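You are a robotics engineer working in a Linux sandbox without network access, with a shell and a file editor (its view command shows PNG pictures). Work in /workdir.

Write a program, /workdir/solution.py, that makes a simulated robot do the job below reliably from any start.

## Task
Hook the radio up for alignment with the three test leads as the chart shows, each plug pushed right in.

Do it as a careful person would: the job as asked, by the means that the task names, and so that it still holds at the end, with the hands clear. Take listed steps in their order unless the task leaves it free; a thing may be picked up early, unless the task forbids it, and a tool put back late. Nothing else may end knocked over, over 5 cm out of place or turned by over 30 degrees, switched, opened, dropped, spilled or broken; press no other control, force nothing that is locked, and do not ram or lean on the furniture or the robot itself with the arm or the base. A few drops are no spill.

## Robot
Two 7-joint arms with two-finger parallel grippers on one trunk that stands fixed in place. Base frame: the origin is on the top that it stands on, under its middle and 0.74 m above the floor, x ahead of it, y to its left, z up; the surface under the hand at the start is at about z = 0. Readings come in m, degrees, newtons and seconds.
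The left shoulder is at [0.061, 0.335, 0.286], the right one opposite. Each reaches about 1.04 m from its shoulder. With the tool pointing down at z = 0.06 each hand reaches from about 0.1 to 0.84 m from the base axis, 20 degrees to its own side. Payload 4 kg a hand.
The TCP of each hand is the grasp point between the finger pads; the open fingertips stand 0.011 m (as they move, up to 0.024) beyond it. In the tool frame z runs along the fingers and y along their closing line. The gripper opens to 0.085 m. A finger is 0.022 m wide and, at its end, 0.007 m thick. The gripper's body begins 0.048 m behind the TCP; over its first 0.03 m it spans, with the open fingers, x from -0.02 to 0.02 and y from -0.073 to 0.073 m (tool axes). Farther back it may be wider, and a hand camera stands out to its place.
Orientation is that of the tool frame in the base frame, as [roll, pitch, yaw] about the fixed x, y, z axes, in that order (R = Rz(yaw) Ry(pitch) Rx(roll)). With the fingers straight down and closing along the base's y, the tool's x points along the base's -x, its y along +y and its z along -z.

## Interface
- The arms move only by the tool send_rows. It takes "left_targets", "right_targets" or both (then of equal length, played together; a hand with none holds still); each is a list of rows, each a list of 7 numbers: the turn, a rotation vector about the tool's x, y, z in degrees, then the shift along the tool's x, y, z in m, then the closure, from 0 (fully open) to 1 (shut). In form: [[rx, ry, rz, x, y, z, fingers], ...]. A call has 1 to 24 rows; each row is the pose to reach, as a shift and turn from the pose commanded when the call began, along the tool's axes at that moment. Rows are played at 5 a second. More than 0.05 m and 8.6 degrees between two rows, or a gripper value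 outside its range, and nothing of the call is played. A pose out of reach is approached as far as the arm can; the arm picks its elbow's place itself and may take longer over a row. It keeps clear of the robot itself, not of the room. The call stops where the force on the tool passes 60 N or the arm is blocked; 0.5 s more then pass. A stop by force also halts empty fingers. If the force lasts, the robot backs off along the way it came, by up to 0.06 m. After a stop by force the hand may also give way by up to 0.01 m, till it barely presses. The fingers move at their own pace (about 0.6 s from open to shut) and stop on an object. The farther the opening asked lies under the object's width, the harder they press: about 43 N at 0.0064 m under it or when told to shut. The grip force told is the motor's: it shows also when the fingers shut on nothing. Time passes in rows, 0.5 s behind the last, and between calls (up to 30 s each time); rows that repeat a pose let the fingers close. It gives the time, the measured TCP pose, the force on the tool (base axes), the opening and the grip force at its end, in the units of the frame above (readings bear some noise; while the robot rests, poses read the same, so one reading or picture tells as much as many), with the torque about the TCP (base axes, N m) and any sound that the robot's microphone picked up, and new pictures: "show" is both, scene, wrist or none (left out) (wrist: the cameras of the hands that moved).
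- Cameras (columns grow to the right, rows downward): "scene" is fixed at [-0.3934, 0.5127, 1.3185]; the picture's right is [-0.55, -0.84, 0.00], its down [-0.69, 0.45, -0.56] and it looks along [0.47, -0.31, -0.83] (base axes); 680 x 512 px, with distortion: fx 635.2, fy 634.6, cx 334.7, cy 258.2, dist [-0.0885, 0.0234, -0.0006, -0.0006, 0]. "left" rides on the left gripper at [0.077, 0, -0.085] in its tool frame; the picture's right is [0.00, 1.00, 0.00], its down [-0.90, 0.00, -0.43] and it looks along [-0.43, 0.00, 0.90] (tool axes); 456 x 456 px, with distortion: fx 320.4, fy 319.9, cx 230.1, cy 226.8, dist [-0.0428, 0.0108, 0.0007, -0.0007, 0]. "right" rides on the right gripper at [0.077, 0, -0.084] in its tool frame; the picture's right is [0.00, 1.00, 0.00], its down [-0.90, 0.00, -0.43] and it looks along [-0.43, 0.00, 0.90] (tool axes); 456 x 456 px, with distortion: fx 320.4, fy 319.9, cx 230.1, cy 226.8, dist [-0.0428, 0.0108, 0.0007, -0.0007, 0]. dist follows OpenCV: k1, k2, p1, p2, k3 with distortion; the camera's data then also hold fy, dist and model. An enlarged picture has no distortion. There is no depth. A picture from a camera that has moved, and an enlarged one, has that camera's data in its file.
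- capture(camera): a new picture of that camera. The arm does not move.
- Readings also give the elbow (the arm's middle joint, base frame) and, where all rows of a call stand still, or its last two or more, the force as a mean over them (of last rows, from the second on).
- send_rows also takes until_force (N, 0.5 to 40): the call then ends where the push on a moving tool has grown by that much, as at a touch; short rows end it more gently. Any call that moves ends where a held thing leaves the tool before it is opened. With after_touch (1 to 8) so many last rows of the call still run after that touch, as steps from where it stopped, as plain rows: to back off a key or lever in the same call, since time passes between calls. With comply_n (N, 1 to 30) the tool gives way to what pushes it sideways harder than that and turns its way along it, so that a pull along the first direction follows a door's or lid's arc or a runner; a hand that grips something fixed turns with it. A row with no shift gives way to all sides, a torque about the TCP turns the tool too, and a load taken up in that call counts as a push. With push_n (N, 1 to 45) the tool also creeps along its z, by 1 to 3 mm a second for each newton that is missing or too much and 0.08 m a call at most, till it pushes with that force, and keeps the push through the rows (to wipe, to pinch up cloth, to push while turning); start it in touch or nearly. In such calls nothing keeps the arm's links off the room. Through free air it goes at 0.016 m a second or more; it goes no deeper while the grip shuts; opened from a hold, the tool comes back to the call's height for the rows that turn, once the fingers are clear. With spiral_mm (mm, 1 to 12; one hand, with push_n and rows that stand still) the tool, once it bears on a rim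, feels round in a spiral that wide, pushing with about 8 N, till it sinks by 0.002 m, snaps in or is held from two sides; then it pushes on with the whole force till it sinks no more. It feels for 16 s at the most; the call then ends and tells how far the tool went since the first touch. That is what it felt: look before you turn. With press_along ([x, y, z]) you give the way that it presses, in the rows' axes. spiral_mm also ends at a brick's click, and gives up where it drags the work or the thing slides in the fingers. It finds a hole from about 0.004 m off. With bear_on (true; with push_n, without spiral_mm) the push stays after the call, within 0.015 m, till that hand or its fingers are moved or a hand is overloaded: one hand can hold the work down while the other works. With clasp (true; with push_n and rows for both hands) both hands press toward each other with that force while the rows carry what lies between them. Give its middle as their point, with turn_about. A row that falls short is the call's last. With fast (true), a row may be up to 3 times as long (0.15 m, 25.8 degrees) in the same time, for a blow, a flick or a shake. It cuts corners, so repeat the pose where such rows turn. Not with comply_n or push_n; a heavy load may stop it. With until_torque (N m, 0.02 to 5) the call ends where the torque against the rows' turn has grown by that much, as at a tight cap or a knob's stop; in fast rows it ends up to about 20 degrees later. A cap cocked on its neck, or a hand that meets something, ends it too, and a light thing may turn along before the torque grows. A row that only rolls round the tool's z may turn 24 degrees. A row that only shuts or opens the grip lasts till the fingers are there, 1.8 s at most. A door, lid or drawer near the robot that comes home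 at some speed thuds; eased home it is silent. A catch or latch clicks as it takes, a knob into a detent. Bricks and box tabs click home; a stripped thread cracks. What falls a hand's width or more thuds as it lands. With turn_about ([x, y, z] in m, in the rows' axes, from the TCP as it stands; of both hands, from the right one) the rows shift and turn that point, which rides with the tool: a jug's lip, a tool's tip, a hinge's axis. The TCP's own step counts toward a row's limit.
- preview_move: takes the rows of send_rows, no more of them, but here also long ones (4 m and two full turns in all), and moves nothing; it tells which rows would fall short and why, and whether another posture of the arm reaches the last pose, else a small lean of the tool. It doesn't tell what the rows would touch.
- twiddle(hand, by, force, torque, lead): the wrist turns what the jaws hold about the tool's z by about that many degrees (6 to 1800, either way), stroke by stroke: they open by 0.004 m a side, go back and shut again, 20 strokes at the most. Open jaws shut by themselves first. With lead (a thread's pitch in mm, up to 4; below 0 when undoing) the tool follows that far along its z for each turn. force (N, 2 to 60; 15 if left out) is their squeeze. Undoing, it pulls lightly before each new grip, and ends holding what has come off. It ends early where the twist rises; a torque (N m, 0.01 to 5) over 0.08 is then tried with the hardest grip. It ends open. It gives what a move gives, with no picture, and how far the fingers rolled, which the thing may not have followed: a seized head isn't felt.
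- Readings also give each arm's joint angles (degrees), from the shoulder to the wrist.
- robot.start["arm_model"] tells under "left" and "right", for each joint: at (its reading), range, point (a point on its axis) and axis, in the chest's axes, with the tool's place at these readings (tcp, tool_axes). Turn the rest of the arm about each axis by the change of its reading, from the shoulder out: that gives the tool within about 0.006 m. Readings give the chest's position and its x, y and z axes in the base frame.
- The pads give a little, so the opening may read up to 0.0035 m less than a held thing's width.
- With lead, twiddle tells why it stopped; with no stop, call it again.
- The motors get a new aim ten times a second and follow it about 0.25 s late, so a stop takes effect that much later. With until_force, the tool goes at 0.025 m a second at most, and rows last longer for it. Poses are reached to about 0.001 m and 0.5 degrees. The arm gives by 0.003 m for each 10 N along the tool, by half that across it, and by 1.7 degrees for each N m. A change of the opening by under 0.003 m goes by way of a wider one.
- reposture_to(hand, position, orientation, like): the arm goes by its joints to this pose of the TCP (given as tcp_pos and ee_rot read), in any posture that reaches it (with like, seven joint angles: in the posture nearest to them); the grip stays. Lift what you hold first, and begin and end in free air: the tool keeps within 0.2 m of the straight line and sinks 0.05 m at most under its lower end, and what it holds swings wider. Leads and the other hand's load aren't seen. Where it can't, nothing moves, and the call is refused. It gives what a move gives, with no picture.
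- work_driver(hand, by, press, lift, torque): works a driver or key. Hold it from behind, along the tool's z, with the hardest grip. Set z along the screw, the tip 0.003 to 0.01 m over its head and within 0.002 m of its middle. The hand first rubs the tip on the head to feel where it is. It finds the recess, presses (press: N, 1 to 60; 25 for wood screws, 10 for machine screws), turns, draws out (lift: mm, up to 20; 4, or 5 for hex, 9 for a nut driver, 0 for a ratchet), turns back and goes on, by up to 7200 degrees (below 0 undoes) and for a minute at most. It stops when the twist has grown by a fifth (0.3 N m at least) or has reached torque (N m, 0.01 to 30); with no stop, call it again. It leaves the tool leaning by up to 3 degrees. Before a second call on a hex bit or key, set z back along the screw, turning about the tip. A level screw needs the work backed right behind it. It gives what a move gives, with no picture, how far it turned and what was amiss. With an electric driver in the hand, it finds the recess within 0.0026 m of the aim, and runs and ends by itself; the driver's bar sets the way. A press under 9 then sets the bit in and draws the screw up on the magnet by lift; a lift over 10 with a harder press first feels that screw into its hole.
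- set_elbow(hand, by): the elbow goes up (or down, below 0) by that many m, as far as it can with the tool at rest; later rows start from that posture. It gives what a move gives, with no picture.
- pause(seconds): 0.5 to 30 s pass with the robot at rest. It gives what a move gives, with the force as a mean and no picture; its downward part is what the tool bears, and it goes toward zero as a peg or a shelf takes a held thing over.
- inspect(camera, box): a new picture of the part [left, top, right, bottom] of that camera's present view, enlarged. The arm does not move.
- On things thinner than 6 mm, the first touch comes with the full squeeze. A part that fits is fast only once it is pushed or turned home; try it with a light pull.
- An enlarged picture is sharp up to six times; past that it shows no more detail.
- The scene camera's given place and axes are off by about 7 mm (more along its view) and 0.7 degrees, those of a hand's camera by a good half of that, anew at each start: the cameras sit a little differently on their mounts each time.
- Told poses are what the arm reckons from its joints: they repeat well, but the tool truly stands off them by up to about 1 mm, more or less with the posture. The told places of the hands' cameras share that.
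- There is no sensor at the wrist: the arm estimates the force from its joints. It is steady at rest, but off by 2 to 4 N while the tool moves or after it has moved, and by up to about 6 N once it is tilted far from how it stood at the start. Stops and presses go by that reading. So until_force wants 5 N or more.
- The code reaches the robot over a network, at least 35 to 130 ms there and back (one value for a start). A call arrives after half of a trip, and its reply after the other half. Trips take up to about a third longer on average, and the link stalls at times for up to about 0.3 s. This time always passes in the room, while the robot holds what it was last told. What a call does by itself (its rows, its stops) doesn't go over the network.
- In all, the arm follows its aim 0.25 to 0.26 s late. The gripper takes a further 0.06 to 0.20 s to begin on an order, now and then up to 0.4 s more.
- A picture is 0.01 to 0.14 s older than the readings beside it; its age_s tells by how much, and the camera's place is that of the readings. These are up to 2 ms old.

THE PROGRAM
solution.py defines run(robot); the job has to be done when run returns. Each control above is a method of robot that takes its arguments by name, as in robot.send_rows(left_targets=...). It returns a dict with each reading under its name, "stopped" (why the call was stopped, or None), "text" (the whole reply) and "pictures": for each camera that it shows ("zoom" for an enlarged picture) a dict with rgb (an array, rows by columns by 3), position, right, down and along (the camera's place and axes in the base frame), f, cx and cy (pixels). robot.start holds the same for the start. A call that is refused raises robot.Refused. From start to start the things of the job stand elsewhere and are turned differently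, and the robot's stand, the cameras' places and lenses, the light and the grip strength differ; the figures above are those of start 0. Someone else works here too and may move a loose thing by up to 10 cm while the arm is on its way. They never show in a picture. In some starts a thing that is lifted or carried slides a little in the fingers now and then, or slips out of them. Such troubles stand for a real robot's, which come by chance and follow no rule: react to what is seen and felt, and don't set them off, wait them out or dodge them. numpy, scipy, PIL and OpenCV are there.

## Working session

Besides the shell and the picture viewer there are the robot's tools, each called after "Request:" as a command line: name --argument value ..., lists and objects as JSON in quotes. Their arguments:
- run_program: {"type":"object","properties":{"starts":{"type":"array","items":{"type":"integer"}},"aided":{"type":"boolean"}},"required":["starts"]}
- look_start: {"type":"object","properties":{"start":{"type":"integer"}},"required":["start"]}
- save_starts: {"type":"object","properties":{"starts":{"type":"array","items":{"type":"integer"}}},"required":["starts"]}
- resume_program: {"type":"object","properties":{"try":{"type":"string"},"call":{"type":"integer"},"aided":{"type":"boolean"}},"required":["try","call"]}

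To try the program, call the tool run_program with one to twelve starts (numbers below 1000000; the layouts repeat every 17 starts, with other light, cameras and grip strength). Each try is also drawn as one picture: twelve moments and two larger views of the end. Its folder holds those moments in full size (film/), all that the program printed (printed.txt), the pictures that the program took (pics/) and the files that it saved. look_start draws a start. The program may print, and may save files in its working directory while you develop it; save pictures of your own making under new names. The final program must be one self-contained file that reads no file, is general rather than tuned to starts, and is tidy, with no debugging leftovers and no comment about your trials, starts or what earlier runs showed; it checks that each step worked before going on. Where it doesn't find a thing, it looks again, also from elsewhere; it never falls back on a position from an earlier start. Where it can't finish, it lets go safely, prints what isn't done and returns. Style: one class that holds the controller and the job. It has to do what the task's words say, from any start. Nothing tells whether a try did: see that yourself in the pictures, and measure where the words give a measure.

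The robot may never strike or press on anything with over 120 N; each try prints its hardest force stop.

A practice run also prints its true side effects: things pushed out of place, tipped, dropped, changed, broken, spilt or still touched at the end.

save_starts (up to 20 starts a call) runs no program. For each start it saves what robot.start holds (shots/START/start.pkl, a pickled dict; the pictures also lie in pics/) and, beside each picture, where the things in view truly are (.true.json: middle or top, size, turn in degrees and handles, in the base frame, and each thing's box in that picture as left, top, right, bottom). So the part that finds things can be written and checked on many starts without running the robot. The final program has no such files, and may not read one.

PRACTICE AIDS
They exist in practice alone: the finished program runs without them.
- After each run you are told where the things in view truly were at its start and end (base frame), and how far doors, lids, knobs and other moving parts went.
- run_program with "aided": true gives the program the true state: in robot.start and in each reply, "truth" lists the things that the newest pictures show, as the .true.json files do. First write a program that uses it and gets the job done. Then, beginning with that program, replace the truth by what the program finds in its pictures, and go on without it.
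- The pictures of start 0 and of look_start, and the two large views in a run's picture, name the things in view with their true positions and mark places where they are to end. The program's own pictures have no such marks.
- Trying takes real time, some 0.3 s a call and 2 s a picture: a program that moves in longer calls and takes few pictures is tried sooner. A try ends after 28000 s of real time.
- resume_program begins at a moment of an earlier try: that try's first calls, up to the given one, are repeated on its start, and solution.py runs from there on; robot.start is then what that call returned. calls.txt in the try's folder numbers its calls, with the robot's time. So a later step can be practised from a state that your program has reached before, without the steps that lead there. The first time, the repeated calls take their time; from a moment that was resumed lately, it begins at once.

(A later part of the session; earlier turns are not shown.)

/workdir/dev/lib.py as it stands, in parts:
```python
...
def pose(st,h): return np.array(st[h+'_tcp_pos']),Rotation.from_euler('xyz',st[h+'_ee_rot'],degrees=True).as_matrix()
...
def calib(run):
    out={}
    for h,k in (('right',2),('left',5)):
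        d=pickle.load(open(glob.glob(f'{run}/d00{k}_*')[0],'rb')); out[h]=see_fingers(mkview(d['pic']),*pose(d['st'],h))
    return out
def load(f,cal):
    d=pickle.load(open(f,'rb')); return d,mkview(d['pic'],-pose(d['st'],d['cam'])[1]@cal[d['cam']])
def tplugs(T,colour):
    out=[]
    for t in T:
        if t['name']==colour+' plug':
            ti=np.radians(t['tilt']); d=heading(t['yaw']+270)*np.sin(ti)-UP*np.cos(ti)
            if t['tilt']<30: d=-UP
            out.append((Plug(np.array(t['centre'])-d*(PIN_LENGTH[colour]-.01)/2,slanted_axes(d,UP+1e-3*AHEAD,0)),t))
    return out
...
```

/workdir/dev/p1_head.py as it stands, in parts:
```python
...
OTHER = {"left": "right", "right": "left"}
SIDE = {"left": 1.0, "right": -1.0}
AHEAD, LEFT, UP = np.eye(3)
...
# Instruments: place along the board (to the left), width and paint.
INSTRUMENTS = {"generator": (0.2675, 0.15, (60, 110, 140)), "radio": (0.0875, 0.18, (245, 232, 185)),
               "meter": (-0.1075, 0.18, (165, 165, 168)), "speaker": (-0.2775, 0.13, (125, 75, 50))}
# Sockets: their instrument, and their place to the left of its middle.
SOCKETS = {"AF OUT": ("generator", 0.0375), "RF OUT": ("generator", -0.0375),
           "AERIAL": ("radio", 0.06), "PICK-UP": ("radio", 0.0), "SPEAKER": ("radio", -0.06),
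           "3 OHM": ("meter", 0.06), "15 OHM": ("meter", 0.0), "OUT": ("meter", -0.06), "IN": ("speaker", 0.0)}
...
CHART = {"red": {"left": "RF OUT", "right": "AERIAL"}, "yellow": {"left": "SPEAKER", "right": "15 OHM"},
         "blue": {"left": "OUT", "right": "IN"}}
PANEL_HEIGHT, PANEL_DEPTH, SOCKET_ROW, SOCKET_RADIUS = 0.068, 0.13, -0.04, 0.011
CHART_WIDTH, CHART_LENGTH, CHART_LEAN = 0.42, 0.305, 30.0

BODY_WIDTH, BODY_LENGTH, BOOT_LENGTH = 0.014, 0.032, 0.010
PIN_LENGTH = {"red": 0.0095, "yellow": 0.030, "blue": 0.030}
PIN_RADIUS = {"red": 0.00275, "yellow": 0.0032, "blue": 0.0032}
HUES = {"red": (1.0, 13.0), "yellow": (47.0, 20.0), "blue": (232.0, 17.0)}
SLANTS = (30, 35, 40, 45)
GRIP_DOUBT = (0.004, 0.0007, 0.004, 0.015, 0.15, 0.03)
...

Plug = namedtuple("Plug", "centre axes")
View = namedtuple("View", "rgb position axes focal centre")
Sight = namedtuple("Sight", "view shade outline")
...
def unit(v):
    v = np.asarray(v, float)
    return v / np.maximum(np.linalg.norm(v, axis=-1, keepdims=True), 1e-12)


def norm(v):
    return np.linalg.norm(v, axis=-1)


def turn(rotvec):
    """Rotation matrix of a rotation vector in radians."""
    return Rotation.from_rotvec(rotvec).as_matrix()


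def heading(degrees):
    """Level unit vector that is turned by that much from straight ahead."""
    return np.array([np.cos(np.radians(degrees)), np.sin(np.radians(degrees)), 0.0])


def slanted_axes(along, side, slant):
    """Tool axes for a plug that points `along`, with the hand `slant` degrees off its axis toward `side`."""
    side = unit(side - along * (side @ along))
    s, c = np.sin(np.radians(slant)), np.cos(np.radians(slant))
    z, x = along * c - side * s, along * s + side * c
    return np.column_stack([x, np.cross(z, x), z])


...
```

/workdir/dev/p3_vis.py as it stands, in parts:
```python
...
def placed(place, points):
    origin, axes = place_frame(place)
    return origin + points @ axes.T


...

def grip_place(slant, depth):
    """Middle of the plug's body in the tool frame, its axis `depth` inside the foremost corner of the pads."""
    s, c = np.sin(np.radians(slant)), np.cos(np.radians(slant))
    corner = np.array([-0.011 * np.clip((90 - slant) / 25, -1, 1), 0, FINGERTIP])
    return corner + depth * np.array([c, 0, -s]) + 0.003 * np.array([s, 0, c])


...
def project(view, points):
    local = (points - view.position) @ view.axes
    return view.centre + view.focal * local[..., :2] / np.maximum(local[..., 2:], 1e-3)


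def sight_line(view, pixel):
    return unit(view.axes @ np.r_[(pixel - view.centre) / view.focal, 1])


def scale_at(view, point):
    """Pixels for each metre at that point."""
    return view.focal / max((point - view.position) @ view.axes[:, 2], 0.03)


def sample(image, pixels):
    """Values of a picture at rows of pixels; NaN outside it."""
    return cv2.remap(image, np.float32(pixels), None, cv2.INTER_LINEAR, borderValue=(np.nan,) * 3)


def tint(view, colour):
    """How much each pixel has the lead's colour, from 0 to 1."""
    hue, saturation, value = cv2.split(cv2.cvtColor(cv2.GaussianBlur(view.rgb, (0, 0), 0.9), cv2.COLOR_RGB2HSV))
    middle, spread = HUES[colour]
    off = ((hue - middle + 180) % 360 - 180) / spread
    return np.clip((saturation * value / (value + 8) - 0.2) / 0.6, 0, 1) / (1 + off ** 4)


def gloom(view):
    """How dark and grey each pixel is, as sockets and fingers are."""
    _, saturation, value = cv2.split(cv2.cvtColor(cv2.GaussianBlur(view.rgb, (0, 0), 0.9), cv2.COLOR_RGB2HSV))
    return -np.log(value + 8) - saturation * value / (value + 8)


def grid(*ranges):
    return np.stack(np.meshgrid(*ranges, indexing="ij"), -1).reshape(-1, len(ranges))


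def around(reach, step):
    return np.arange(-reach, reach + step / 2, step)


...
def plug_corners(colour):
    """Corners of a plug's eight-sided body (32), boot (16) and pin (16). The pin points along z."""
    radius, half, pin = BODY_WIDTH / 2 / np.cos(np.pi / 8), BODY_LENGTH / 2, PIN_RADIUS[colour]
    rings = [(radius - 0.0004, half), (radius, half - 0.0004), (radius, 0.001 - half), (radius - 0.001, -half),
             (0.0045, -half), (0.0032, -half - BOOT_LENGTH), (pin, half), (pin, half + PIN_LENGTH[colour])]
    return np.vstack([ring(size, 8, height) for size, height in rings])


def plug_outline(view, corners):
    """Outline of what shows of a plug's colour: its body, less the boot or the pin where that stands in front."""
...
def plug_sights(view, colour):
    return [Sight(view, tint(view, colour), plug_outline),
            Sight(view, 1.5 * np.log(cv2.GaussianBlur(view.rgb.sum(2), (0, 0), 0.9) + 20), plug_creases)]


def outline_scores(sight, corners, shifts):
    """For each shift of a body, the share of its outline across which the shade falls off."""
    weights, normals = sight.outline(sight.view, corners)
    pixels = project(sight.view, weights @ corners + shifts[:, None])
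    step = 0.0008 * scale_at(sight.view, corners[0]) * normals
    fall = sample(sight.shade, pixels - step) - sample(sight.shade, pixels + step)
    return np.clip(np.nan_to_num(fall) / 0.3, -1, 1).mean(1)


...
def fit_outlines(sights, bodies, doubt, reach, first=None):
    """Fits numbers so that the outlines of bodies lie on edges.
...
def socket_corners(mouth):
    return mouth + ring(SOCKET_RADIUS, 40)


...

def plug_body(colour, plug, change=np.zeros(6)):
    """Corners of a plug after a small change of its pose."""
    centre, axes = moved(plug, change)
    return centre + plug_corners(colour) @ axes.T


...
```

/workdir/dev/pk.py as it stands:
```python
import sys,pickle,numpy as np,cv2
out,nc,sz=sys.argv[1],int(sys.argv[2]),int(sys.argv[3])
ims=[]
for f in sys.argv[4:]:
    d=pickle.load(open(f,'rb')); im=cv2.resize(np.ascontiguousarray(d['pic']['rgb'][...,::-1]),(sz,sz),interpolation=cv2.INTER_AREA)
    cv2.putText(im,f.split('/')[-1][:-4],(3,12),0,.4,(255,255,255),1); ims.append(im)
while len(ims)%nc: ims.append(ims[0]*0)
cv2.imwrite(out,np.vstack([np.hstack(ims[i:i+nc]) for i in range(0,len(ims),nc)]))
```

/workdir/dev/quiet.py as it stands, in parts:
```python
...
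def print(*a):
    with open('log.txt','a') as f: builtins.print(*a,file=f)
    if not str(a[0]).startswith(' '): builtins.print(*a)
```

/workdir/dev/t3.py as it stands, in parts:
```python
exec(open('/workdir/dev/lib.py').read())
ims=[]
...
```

View /workdir/dev/v.png

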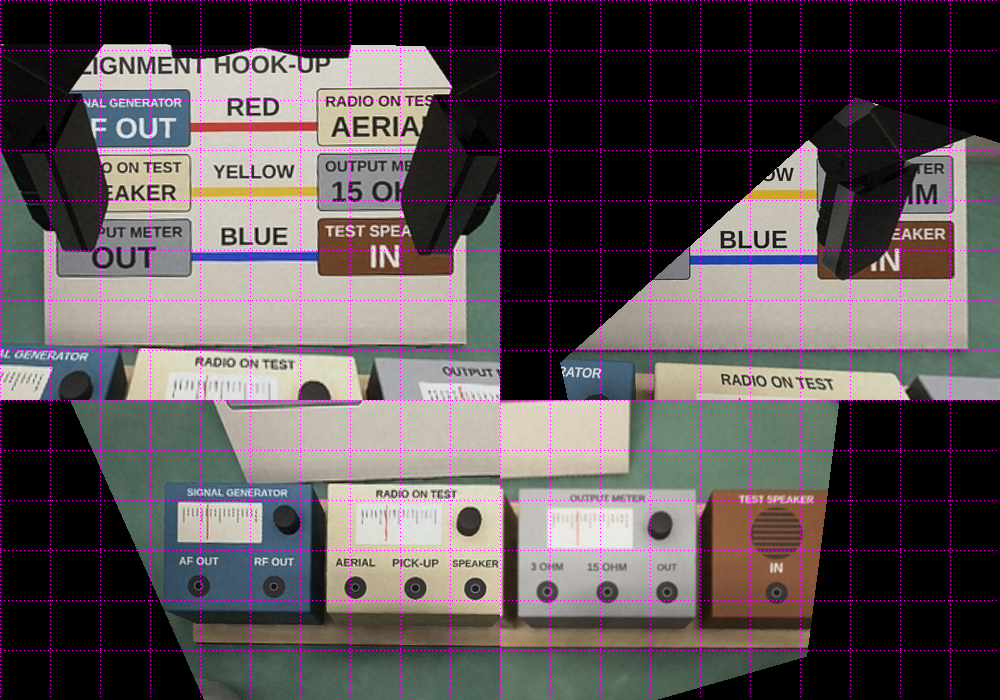

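```bash
cd /workdir && python3 - <<'E'
h=open('dev/p1_head.py').read()
h=h.replace('Plug = namedtuple("Plug", "centre axes")','Plug = namedtuple("Plug", "centre top across along")')
h=h.replace('''HUES = {''','''LEAD_PAINT = {"red": (215, 45, 40), "yellow": (235, 195, 40), "blue": (35, 70, 205)}
HUES = {''').replace('''CHART_WIDTH, CHART_LENGTH, CHART_LEAN = 0.42, 0.305, 30.0
''','''CHART_WIDTH, CHART_LENGTH, CHART_LEAN = 0.42, 0.305, 30.0
WHITE, BLACK = (230, 228, 222), (55, 55, 57)
''').replace("(245, 232, 185)","(230, 218, 175)").replace("(165, 165, 168)","(150, 150, 153)").replace("(125, 75, 50)","(135, 75, 45)")
open('dev/p1_head.py','w').write(h)
s=open('dev/p3_vis.py').read()
s=s[:s.index('def plug_body')]
s=s.replace("def outline_scores(sight, corners, shifts):","def outline_scores(sight, corners, shifts, slack=0.0008):").replace("step = 0.0008 * scale_at(sight.view","step = slack * scale_at(sight.view")
s=s.replace('''def grip_place(''','''def plug_axes(plug):
    return np.column_stack(plug[1:])


def carried(plug, origin, axes):
    """A plug that is given in a frame, in the frame that holds that one."""
    return Plug(origin + axes @ plug.centre, *(axes @ plug_axes(plug)).T)


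def moved(plug, change):
    """The plug after a shift and a turn, both in its own axes."""
    return carried(Plug(change[:3], *turn(change[3:6]).T), plug.centre, plug_axes(plug))


def plug_at(centre, along, roll=0.0):
    """A plug with a flat on top, or rolled from that about its axis."""
    return Plug(centre, *(slanted_axes(along, UP + 1e-3 * AHEAD, 0) @ turn(UP * np.radians(roll))).T)


def grip_place(''')
s+='''def panel_patches(name, shift=0.0):
    """Coloured patches (middle, half sizes, colour) of an instrument's panel, `shift` to the left."""
    _, width, paint = INSTRUMENTS[name]
    patches = [(0, 0, PANEL_DEPTH / 2, width / 2, paint)]
    patches += [(SOCKET_ROW, y, 0.0098, 0.0098, BLACK) for owner, y in SOCKETS.values() if owner == name]
    if name == "speaker":
        patches += [(0.018, 0, 0.022, 0.022, BLACK)]
    else:
        patches += [(0.024, 0.017, 0.02, 0.042, WHITE), (0.025, 0.031 - width / 2, 0.011, 0.011, BLACK)]
    return [((x, y + shift, PANEL_HEIGHT), (a, b, 0), colour) for x, y, a, b, colour in patches]


def chart_patches():
    """Coloured patches of the chart, in its own frame."""
    patches = [(0, CHART_LENGTH / 2, CHART_WIDTH / 2, CHART_LENGTH / 2, WHITE)]
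    for height, (colour, ends) in zip((0.23, 0.165, 0.1), CHART.items()):
        patches += [(0, height - 0.009, 0.064, 0.005, LEAD_PAINT[colour])]
        patches += [(0.131 * SIDE[end], height, 0.067, 0.028, INSTRUMENTS[SOCKETS[name][0]][2])
                    for end, name in ends.items()]
    return [((0, y, z), (0, a, b), colour) for y, z, a, b, colour in patches]


def likeness(views, points, colours, places, blur):
    """For each place (x, y, turn) of the points, how well they match their colours, and the share of them in view."""
    spun = np.exp(1j * np.radians(places[:, 2:])) * (points[:, 0] + 1j * points[:, 1])
    points = np.stack(np.broadcast_arrays(places[:, :1] + spun.real, places[:, 1:2] + spun.imag, points[:, 2]), -1)
    total, count = 0.0, 1e-9
    for view in views:
        soft = cv2.GaussianBlur(np.log(view.rgb + 20), (0, 0), blur * scale_at(view, points.mean((0, 1))))
        seen = sample(soft, project(view, points))
        there = np.isfinite(seen)
        number = there.sum(1, keepdims=True)
        a, b = [np.where(there, values, np.float32(0)) for values in (seen, np.log(np.float32(colours) + 20))]
        a, b = [(values - values.sum(1, keepdims=True) / np.float32(number + 1e-6)) * there for values in (a, b)]
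        match = (a * b).sum((1, 2)) / np.sqrt((a * a).sum((1, 2)) * (b * b).sum((1, 2)) + 1.0)
        total, count = total + match * number[:, 0, 0], count + number[:, 0, 0]
    return total / count, count / len(colours)


def locate(views, patches, place, reach, lean=0.0):
    """The place (x, y, turn) within reach of the given one at which the patches show, and their likeness there."""
    middles, halves, paints = map(np.array, zip(*patches))
    points = np.random.default_rng(0).uniform((middles - halves).min(0), (middles + halves).max(0), (1500, 3))
    inside = (np.abs(points[:, None] - middles) < halves + 1e-6).all(2)
    colours = paints[::-1][inside[:, ::-1].argmax(1)][inside.any(1)]
    points = points[inside.any(1)] @ turn(LEFT * np.radians(lean)).T
    for step, count in ((0.015, 200), (0.005, 600), (0.0015, 1500)):
        steps = step * np.array([1, 1, 200])
        places = place + grid(*map(around, reach, steps))
        match, share = likeness(views, points[:count], colours[:count], places, step / 2.5)
        best = np.argmax(match * share / (share + 0.15))
        place, reach = places[best], steps * 4 / 3
    return place, match[best] * min(1.0, share[best] / 0.5)


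def plug_body(colour, plug, change=np.zeros(6)):
    """Corners of a plug after a small change of its pose."""
    plug = moved(plug, change)
    return plug.centre + plug_corners(colour) @ plug_axes(plug).T


def blobs(view, colour, distance):
    """Pixels in the middle of patches of the lead's colour that are as thick as a plug, the most marked first."""
    shrink = min(1.0, 1000 * distance / view.focal)
    shade = cv2.resize(tint(view, colour), None, fx=shrink, fy=shrink, interpolation=cv2.INTER_AREA)
    scale = shrink * view.focal / distance
    thin, wide = [cv2.getStructuringElement(cv2.MORPH_ELLIPSE, (int(size * scale) | 1,) * 2) for size in (0.0085, 0.04)]
    thick = cv2.morphologyEx(shade, cv2.MORPH_OPEN, thin) - cv2.morphologyEx(shade, cv2.MORPH_OPEN, wide)
    count, labels, sizes, middles = cv2.connectedComponentsWithStats(np.uint8(thick > 0.22))
    found = [k for k in range(1, count) if 0.2 < sizes[k, 4] / scale ** 2 / (BODY_WIDTH * BODY_LENGTH) < 5]
    return [(middles[k] + 0.5) / shrink - 0.5 for k in sorted(found, key=lambda k: -thick[labels == k].mean())]


def boot_sign(sight, plug):
    """Above zero where the black boot and the cable show behind the plug rather than in front of it."""
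    steps = BODY_LENGTH / 2 + np.array([0.004, 0.006, 0.008, 0.013, 0.015, 0.017])
    pixels = project(sight.view, plug.centre + np.outer([-1, 1], steps)[..., None] * plug.along)
    signs = np.hstack([-0.5 * np.log(sample(sight.view.rgb, pixels[:, :3]).max(2) + 8),
                       sample(sight.shade, pixels[:, 3:])])
    return np.nan_to_num(signs[0] - signs[1]).sum() / 3


def see_plug(view, colour, guesses, doubt):
    """The plug that fits the view best among those near the guesses, and how well it fits (0 to 1)."""
    sights, tried, fits = plug_sights(view, colour), [], []
    shifts = grid(around(0.012, 0.002), around(0.012, 0.002), [0.0]) @ view.axes.T
    for guess in guesses:
        scores = outline_scores(sights[0], plug_body(colour, guess), shifts, 0.002)
        guess = guess._replace(centre=guess.centre + shifts[scores.argmax()])
        tried.append((scores.max() + 0.3 * np.tanh(2 * boot_sign(sights[0], guess)), guess))
    for _, guess in sorted(tried, key=lambda entry: -entry[0])[:6]:
        change, _ = fit_outlines(sights[:1], lambda change: [plug_body(colour, guess, change)], doubt, 0.003)
        change, shares = fit_outlines(sights, lambda change: [plug_body(colour, guess, change)] * 2, doubt, 0.0015,
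                                      change)
        plug = moved(guess, change)
        fits.append((plug, shares @ [0.75, 0.25] * (boot_sign(sights[0], plug) > 0.1)))
    return max(fits, key=lambda fit: fit[1])


def gripped_outline(view, corners):
    """A plug's outline without the stretches along the pads, which mirror its colour."""
    weights, normals = plug_outline(view, corners)
    _, across, along = (weights @ plug_corners("red")).T
    free = (np.abs(across) < 0.0065) | (along > 0.009)
    return weights[free], normals[free]


def gripped_sights(view, colour):
    body, creases = plug_sights(view, colour)
    return [body._replace(outline=gripped_outline), creases]


def see_gripped(view, colour, plug):
    """The plug between the fingers, which may have slid and swivelled from where it was, and how well it fits."""
    sights, fits = gripped_sights(view, colour), []
    shifts = grid(around(0.008, 0.004), around(0.001, 0.0005), around(0.012, 0.0005))
    for swivel in (0.0, -0.2, 0.2, -0.45, 0.45):
        corners = plug_body(colour, plug, np.array([0, 0, 0, 0, swivel, 0]))
        scores = outline_scores(sights[0], corners, shifts @ plug_axes(plug).T) - 4 * norm(shifts)
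        change, shares = fit_outlines(sights, lambda change: [plug_body(colour, plug, change)] * 2, GRIP_DOUBT, 0.0015,
                                      np.r_[shifts[scores.argmax()], 0, swivel, 0])
        fits.append((moved(plug, change), shares @ [0.7, 0.3] - 0.1 * abs(change[4])))
    return max(fits, key=lambda fit: fit[1])


def see_over_socket(own, side, colour, plug, mouth):
    """Refines a gripped plug and the socket under it with a view from the side, whose own place is less sure."""
    def bodies(numbers):
        shapes = [plug_body(colour, plug, numbers)] * 2 + [socket_corners(mouth + numbers[6:9])]
        return shapes + [corners + numbers[9:] for corners in shapes]

    sights = [*gripped_sights(own, colour), Sight(own, gloom(own), outline),
              *gripped_sights(side, colour), Sight(side, gloom(side), outline)]
    shifts = grid(around(0.009, 0.0005), around(0.009, 0.0005), [0.0]) @ side.axes.T
    shift = shifts[np.argmax(outline_scores(sights[5], socket_corners(mouth), shifts) - 25 * norm(shifts))]
    slides = np.outer(around(0.008, 0.0005), unit(plug.centre - own.position))
    slide = slides[np.argmax(outline_scores(sights[3], plug_body(colour, plug) + shift, slides) - 15 * norm(slides))]
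    numbers, shares = fit_outlines(sights, bodies, [*GRIP_DOUBT, 0.003, 0.003, 0.001, 0.003, 0.003, 0.003], 0.002,
                                   np.r_[slide @ plug_axes(plug), np.zeros(6), shift])
    return (moved(plug, numbers), mouth + numbers[6:9]) if shares[3] > 0.2 else (plug, mouth)
'''
open('dev/p3_vis.py','w').write(s)
l=open('dev/lib.py').read().replace("Plug(np.array(t['centre'])-d*(PIN_LENGTH[colour]-.01)/2,slanted_axes(d,UP+1e-3*AHEAD,0))","plug_at(np.array(t['centre'])-d*(PIN_LENGTH[colour]-.01)/2,d)")
l+='''def tplace(T,name):
    t=[t for t in T if t['name']==name][0]; return np.array([*t['centre'][:2],t['yaw']+90])
def tchart(T):
    pl=tplace(T,'hook-up chart'); return np.r_[placed(pl,np.array([-.0965,0,0]))[:2],pl[2]]
'''
open('dev/lib.py','w').write(l)
E
cat > dev/t.py <<'E'
exec(open('/workdir/dev/lib.py').read())
ims=[]
for run in sorted(glob.glob('runs/012_start*')):
  cal=calib(run); (d,v),(d2,v2)=[load(glob.glob(f'{run}/d00{k}_*')[0],cal) for k in(2,5)]; T=d['truth']+d2['truth']
  t0=time.time(); b,q=locate([v,v2],[p for n in INSTRUMENTS for p in panel_patches(n,INSTRUMENTS[n][0])],np.array([.27,0,0]),(.135,.27,15)); t1=time.time()
  c,q2=locate([v,v2],chart_patches(),np.r_[placed(b,.16*AHEAD)[:2],b[2]],(.09,.3,21),CHART_LEAN)
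  print(run,(b-tplace(T,'test board'))*[1000,1000,1],round(q,2),(c-tchart(T))*[1000,1000,1],round(q2,2),round(t1-t0,1),round(time.time()-t1,1))
  for f in sorted(glob.glob(run+'/d0[0-9]*_near*')+glob.glob(run+'/d0[0-9]*_hang*')+glob.glob(run+'/d0[0-9]*_search*')):
    d,v=load(f,cal); col=d['colour']; P=tplugs(d['truth'],col)
    if 'search' in f:
        print(f[14:],col,[int(min(norm(project(v,p.centre)-b) for p,t in P)) for b in blobs(v,col,.43)]); continue
    p,t=min(P,key=lambda p:norm(p[0].centre-d['target'])); dist=norm(d['target']-v.position)
    B=blobs(v,col,dist); t0=time.time()
    if not B: print(f,'no blob'); continue
    line=sight_line(v,min(B,key=lambda b:norm(b-project(v,d['target']))))
    if t['tilt']>80: G=[plug_at(v.position+line*(.007-v.position[2])/line[2],heading(a)) for a in range(0,360,10)]; doubt=[.002,.01,.01,.2,.05,.1]
    else: G=[plug_at(v.position+line*dist*k,-UP,r) for k in (.85,.92,1.02,1.08,1.17) for r in (0,15,30)]; doubt=[.015,.015,.015,.06,.06,.3]
    e,q=see_plug(v,col,G,doubt); t0=time.time()-t0
    print(f[14:],col,len(B),t['tilt'],((e.centre+e.along*(PIN_LENGTH[col]-.01)/2-t['centre'])@v.axes*1000).round(1),round(np.degrees(np.arccos(e.along@p.along)),1),round(q,2),round(boot_sign(plug_sights(v,col)[0],e),2),round(t0,1))
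E
OMP_NUM_THREADS=1 python3 dev/t.py
```

```text
runs/012_start0 [0.83 0.83 0.17] 0.83 [ 1.14 -1.98  0.73] 0.31 0.9 0.8
0/d008_search_left.pkl red [0, 0]
0/d010_near_left.pkl red 2 90 [0.5 1.  1. ] 1.2 0.92 1.26 0.2
0/d013_hang_right.pkl red 1 6 [-0.7 -1.7  6.7] 8.1 0.75 1.57 0.2
0/d014_near_right.pkl red 1 6 [ 0.1 -0.2  1.1] 6.5 0.77 1.64 0.2
runs/012_start11 [-2.17  0.33  0.17] 0.84 [  84.02 -343.61  -24.17] 0.35 0.9 0.9
11/d008_search_left.pkl red [1, 1]
11/d010_near_left.pkl red 2 90 [ 0.7  1.5 -0. ] 0.2 0.92 1.43 0.2
11/d013_hang_right.pkl red 1 2 [ 0.8 -4.2  9.4] 3.7 0.78 1.51 0.2
11/d014_near_right.pkl red 1 2 [ 0.7 -0.5  2.4] 2.3 0.75 1.6 0.2
11/d026_search_right.pkl blue [1, 2]
11/d028_near_right.pkl blue 2 90 [0.2 0.4 2.8] 0.4 0.9 1.14 0.2
11/d031_hang_left.pkl blue 1 2 [ 0.9 -1.8  7.1] 1.6 0.8 1.24 0.2
11/d032_near_left.pkl blue 1 2 [0.9 0.2 1.8] 1.0 0.71 1.43 0.2
11/d044_search_left.pkl yellow [2, 1, 71, 80, 132, 253, 104, 131, 77, 81, 279]
11/d046_near_left.pkl yellow 2 90 [ 0.   1.8 -1.4] 0.9 0.95 1.51 0.2
11/d049_hang_right.pkl yellow 5 2 [ 1.8 -3.6  6.7] 2.6 0.82 1.51 0.2
11/d050_near_right.pkl yellow 2 2 [ 1.7 -0.6  1.3] 1.5 0.85 1.67 0.2
runs/012_start3 [ 0.83 -0.67 -0.43] 0.81 [  51.6  -401.65  -12.67] 0.38 0.9 0.8
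3/d008_search_left.pkl red [3, 4]
3/d010_near_left.pkl red 2 90 [-1.1  0.7  1. ] 0.8 0.92 1.35 0.2
3/d013_hang_right.pkl red 1 2 [ 0.2 -1.9  2.8] 0.8 0.79 1.49 0.2
3/d014_near_right.pkl red 1 2 [ 0.2 -0.8 -1.1] 1.5 0.71 1.62 0.2
3/d028_search_right.pkl blue [0, 0]
3/d030_near_right.pkl blue 2 90 [0.1 1.1 0.3] 0.5 0.92 1.29 0.2
3/d033_hang_left.pkl blue 1 2 [-1.1 -1.6  3.8] 0.8 0.9 1.32 0.2
3/d034_near_left.pkl blue 1 2 [-0.6 -0.9  1. ] 1.0 0.85 1.53 0.2
3/d048_search_left.pkl yellow [2, 3]
3/d050_near_left.pkl yellow 2 90 [-0.6  1.5  0.6] 0.1 0.94 1.25 0.2
3/d053_hang_right.pkl yellow 2 2 [ 0.1 -2.8  2.5] 0.8 0.84 1.54 0.2
3/d054_near_right.pkl yellow 1 2 [-0.  -1.6 -0.1] 1.0 0.86 1.66 0.2
```

```bash
cd /workdir && python3 - <<'E'
s=open('dev/p3_vis.py').read()
s=s.replace('''def likeness(''','''def tone(rgb):
    """Colours on a scale on which the light only adds, and on which hue counts for more than brightness."""
    logs = np.log(np.float32(rgb) + 25)
    return logs - 0.6 * logs.mean(-1, keepdims=True)


def likeness(''')
s=s.replace('''        soft = cv2.GaussianBlur(np.log(view.rgb + 20), (0, 0), blur * scale_at(view, points.mean((0, 1))))
''','''        soft = cv2.GaussianBlur(tone(view.rgb), (0, 0), blur * view.focal / norm(points.mean((0, 1)) - view.position))
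        down, right = (np.indices(soft.shape[:2]) - view.centre[::-1, None, None]) / view.focal
        soft[(down > 0.53) | ((down > 0.1) & (np.abs(right) > 0.29))] = np.nan  # the gripper's part of the picture
''').replace("np.log(np.float32(colours) + 20)","tone(colours)").replace("(b * b).sum((1, 2)) + 1.0)","(b * b).sum((1, 2)) + 0.1)")
open('dev/p3_vis.py','w').write(s)
E
OMP_NUM_THREADS=1 python3 dev/t.py | grep ^runs
```

```text
runs/012_start0 [ 0.83  0.83 -0.13] 0.86 [ 1.12 -3.31  1.33] 0.82 1.0 0.9
runs/012_start11 [-0.67  0.33  0.17] 0.86 [ 0.02 -4.11 -0.07] 0.8 1.0 1.0
runs/012_start3 [ 0.83 -0.67 -0.43] 0.83 [ 3.6  -1.65  0.03] 0.77 1.0 0.9
```

```bash
cd /workdir && cat > dev/t.py <<'E'
exec(open('/workdir/dev/lib.py').read())
way=lambda st,h:int(np.degrees(np.arctan2(*pose(st,h)[1][1::-1,0]))*SIDE[h])
for run in sorted(glob.glob('runs/012_start*')):
  F=sorted(glob.glob(run+'/d*pkl'))[:70 if run[-1]!='0' else 30]; last={}
  for f in F:
    d=pickle.load(open(f,'rb')); col=d['colour']; h=d['cam']
    for t in d['truth']:
        if 'lead' in t['name']: last[t['name']]=t
    if '_grip' in f:
        P=sorted(tplugs(d['truth'],col),key=lambda p:norm(p[0].centre-d['target']))
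        if P[0][1]['tilt']>60: print('\n',run[9:],col,h,'partner side',((P[-1][0].centre-P[0][0].centre)@P[0][0].across*SIDE[h]).round(3),end=' ')
        else: print('hang way',way(d['st'],OTHER[h]),'take',way(d['st'],h),end=' ')
    if '_home' in f: print('home',h,way(d['st'],h),end=' ')
  print()
  for k,t in last.items(): print('   ',k,t['centre'],t['corners'],t['top_z'])
E
python3 dev/t.py; ls runs/012_start3/film; python3 dev/pk.py dev/v.png 2 600 runs/012_start{3,11}/d*_end_*
```

```text
 start0 red left partner side 0.055 hang way 150 take 44 home right 50 home right 50 
    red test lead [0.201, 0.091, 0.116] [[0.163, 0.076, 0.113], [0.196, 0.036, 0.108], [0.239, 0.126, 0.104], [0.23, 0.129, 0.084]] 0.15
    yellow test lead [0.382, 0.287, 0.003] [[0.284, 0.31, 0.007], [0.419, 0.228, 0.002], [0.451, 0.254, 0.002], [0.342, 0.376, 0.007]] 0.007
    blue test lead [0.402, -0.556, 0.003] [[0.313, -0.528, 0.007], [0.312, -0.582, 0.007], [0.468, -0.576, 0.002], [0.468, -0.53, 0.002]] 0.007

 start11 red left partner side 0.056 hang way 150 take 44 home right 49 home left 29 
 start11 blue right partner side -0.055 hang way 120 take 45 home left 49 home right 49 
 start11 yellow left partner side -0.054 hang way 90 take 45 home right 0 home left 29 
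    red test lead [0.23, 0.099, 0.111] [[0.176, 0.119, 0.115], [0.195, 0.042, 0.108], [0.289, 0.11, 0.115], [0.285, 0.12, 0.09]] 0.152
    yellow test lead [0.235, -0.143, 0.108] [[0.191, -0.078, 0.127], [0.191, -0.213, 0.108], [0.29, -0.148, 0.071], [0.294, -0.121, 0.095]] 0.136
    blue test lead [0.153, -0.309, 0.173] [[0.119, -0.273, 0.23], [0.118, -0.326, 0.205], [0.189, -0.383, 0.118], [0.19, -0.272, 0.113]] 0.232

 start3 red left partner side 0.048 hang way 119 take 45 home right 49 home left 29 
 start3 blue right partner side 0.055 hang way 119 take 45 home left 50 home right 29 
 start3 yellow left partner side 0.0 hang way 90 take 44 home right 0 home left 29 
    red test lead [0.125, 0.17, 0.11] [[0.062, 0.186, 0.087], [0.067, 0.141, 0.088], [0.191, 0.137, 0.113], [0.193, 0.221, 0.113]] 0.137
    yellow test lead [0.147, -0.067, 0.169] [[0.113, -0.105, 0.219], [0.185, -0.116, 0.113], [0.188, 0.02, 0.118], [0.175, 0.013, 0.13]] 0.222
    blue test lead [0.117, -0.226, 0.11] [[0.063, -0.196, 0.092], [0.061, -0.25, 0.085], [0.181, -0.286, 0.113], [0.183, -0.176, 0.108]] 0.137
00_0s.png
01_26s.png
02_51s.png
03_71s.png
04_92s.png
05_130s.png
06_166s.png
07_196s.png
08_245s.png
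09_288s.png
10_373s.png
11_433s.png
```

View /workdir/runs/012_start3/film.png

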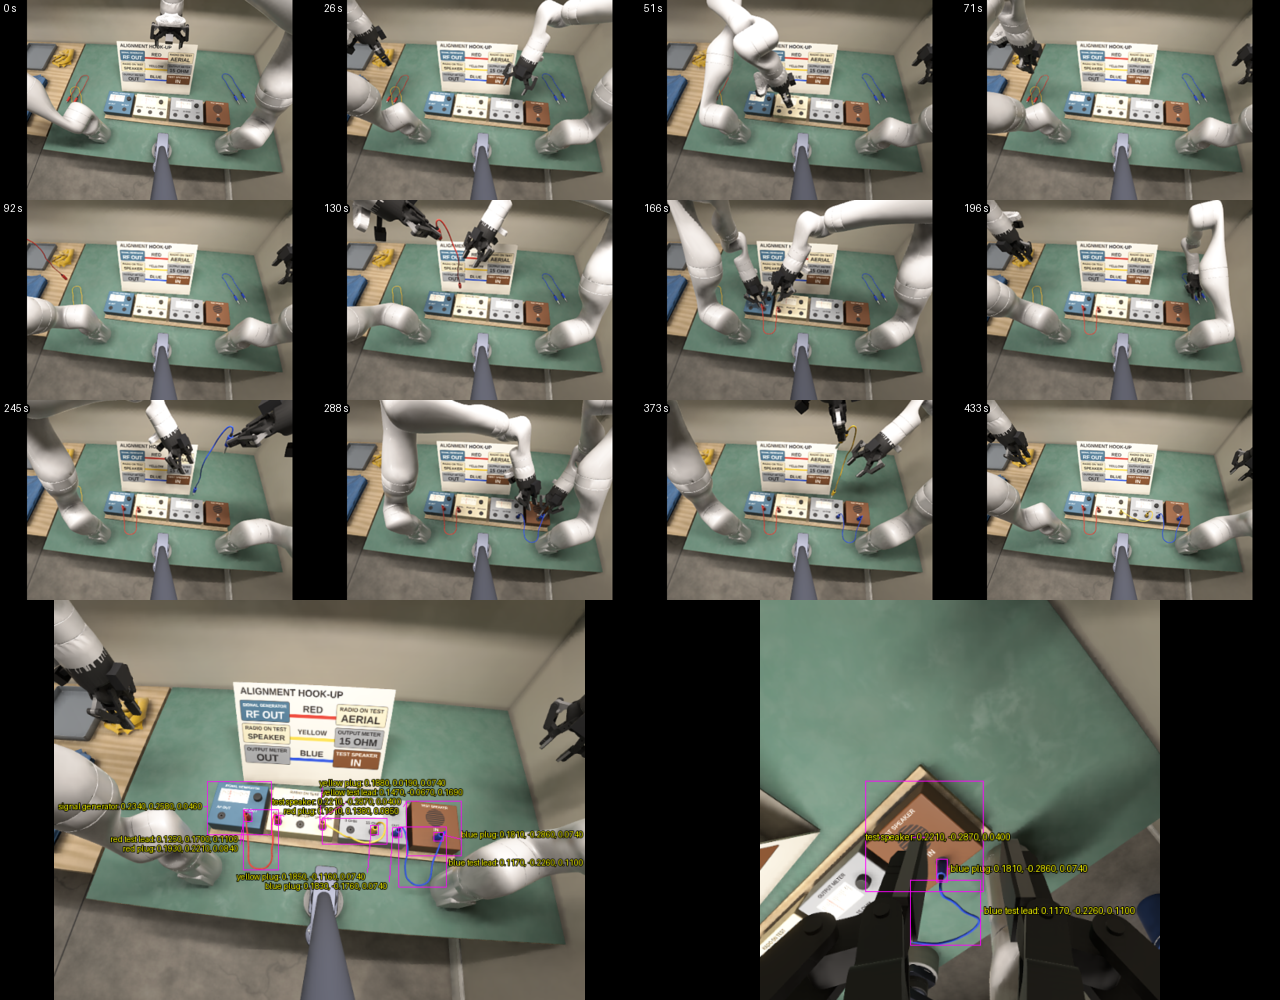

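```bash
cd /workdir && cat > dev/rod.py <<'E'
import numpy as np
from scipy.spatial.transform import Rotation as Ro
class Rod:
    def __init__(s,L=.34,N=20,lg=.075,ct=.75):
        s.N=N; s.l=L/N; s.k=lg**3/s.l; s.W=np.array([1,1,ct])
        a=np.arange(N+1)*s.l; w=np.clip((.04+s.l/2-abs(a-L/2))/s.l,0,1); s.rest=np.pi*w/w.sum()
        s.Q=Ro.from_rotvec(np.outer(s.rest,[0,1,0])); s.kk=np.ones(N+1); s.kk[[0,-1]]=1.5
    def init(s,A):
        s.R=Ro.from_matrix(A)*Ro.from_rotvec(np.outer(np.cumsum(s.rest)[:-1],[0,1,0]))
    # plug frame: z = out of the boot, x = toward the bend
    def relax(s,p,A,q=None,B=None,balls=None,floor=None,iters=60,tip=.12):
        N=s.N; D=np.eye(N+1,N)-np.eye(N+1,N,-1); kk=s.kk.copy()
        if q is None: kk[-1]=0
        H0=np.kron(D.T@(kk[:,None]*D),np.eye(3))*s.k
        for it in range(iters):
            end=Ro.from_matrix(B@np.diag([-1,1,-1])) if q is not None else s.R[-1]
            F=Ro.concatenate([Ro.from_matrix(A),s.R,end]); t=s.R.apply([0,0,1.])
            phi=(F[:-1].inv()*F[1:]).as_rotvec(); e=(phi-s.Q.as_rotvec())*s.W*s.k*kk[:,None]
            m=F[1:].apply(e-.5*np.cross(phi,e))
            x=p+s.l*np.cumsum(t,0); f=np.zeros((N,3)); f[:,2]=-s.l
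            if q is None: f[-1,2]-=tip
            C=-s.l*np.cross(np.eye(3),t[:,None]); J=C.transpose(1,0,2).reshape(3,-1)
            H=H0+np.eye(3*N)*(s.k*.03+(.003 if q is None else 0))
            if q is not None:
                r=q-x[-1]; H=H+300*J.T@J+np.eye(3*N)*min(300*np.linalg.norm(r)*s.l,s.k); f[-1]+=300*r
            con=[]
            if balls is not None:
                d=x[:,None]-balls[:,:3]; n=np.linalg.norm(d,axis=2); pen=balls[:,3]+.002-n
                con+=[(i,d[i,j]/n[i,j],pen[i,j]) for i,j in zip(*np.nonzero(pen>0))]
            if floor is not None:
                pen=floor(x)+.002-x[:,2]; con+=[(i,np.array([0,0,1.]),min(pen[i],.004)) for i in np.nonzero(pen>0)[0]]
            for i,n,pe in con:
                f[i]+=40*pe*n; j=n@J; j[3*i+3:]=0; H=H+40*np.outer(j,j)
            g=m[:-1]-m[1:]-s.l*np.cross(t,np.cumsum(f[::-1],0)[::-1])
            d=-np.linalg.solve(H,g.ravel()).reshape(N,3); mx=np.abs(d).max()
            s.R=Ro.from_rotvec(d*min(.8,.15/mx))*s.R
            if mx<1e-3: break
        s.x=np.vstack([p,x]); return s.x
def frame(psi,tilt=0): return (Ro.from_euler('y',tilt,degrees=True)*Ro.from_euler('z',psi,degrees=True)).as_matrix()
if __name__=='__main__':
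    def case(span,a,b,tilt,lg):
        r=Rod(lg=lg); r.init(frame(-90,tilt))
        P=lambda w:(np.array([0,w/2,.11]),np.array([0,-w/2,.11]))
        for u in np.linspace(0,1,10):
            p,q=P(.055+u*(span-.055)); r.relax(p,frame(-90+a*u,tilt),q,frame(90-b*u,tilt),iters=8)
        for u in np.linspace(1,0,6): x=r.relax(p,frame(-90+a,tilt*u),q,frame(90-b,tilt*u),iters=12 if u else 250)
        i=np.abs(x[:,0]).argmax(); return x[i],x[:,2].max()
    for lg in (.045,.05,.055,.06,.07): print(lg,*[np.round(np.r_[c[0],c[1]],3) for c in (case(.085,30,0,-60,lg),case(.135,210,150,-60,lg))])
E
OMP_NUM_THREADS=1 python3 dev/rod.py
```

```text
0.045 [-0.035 -0.015  0.021  0.12 ] [-0.049 -0.029  0.021  0.12 ]
0.05 [-0.042 -0.022  0.032  0.122] [-0.06  -0.028  0.033  0.122]
0.055 [-0.057 -0.051  0.024  0.126] [-0.071 -0.026  0.047  0.126]
0.06 [-0.083 -0.063  0.048  0.131] [-0.083 -0.024  0.063  0.13 ]
0.07 [-0.12  -0.049  0.112  0.147] [-0.102 -0.019  0.09   0.141]
```

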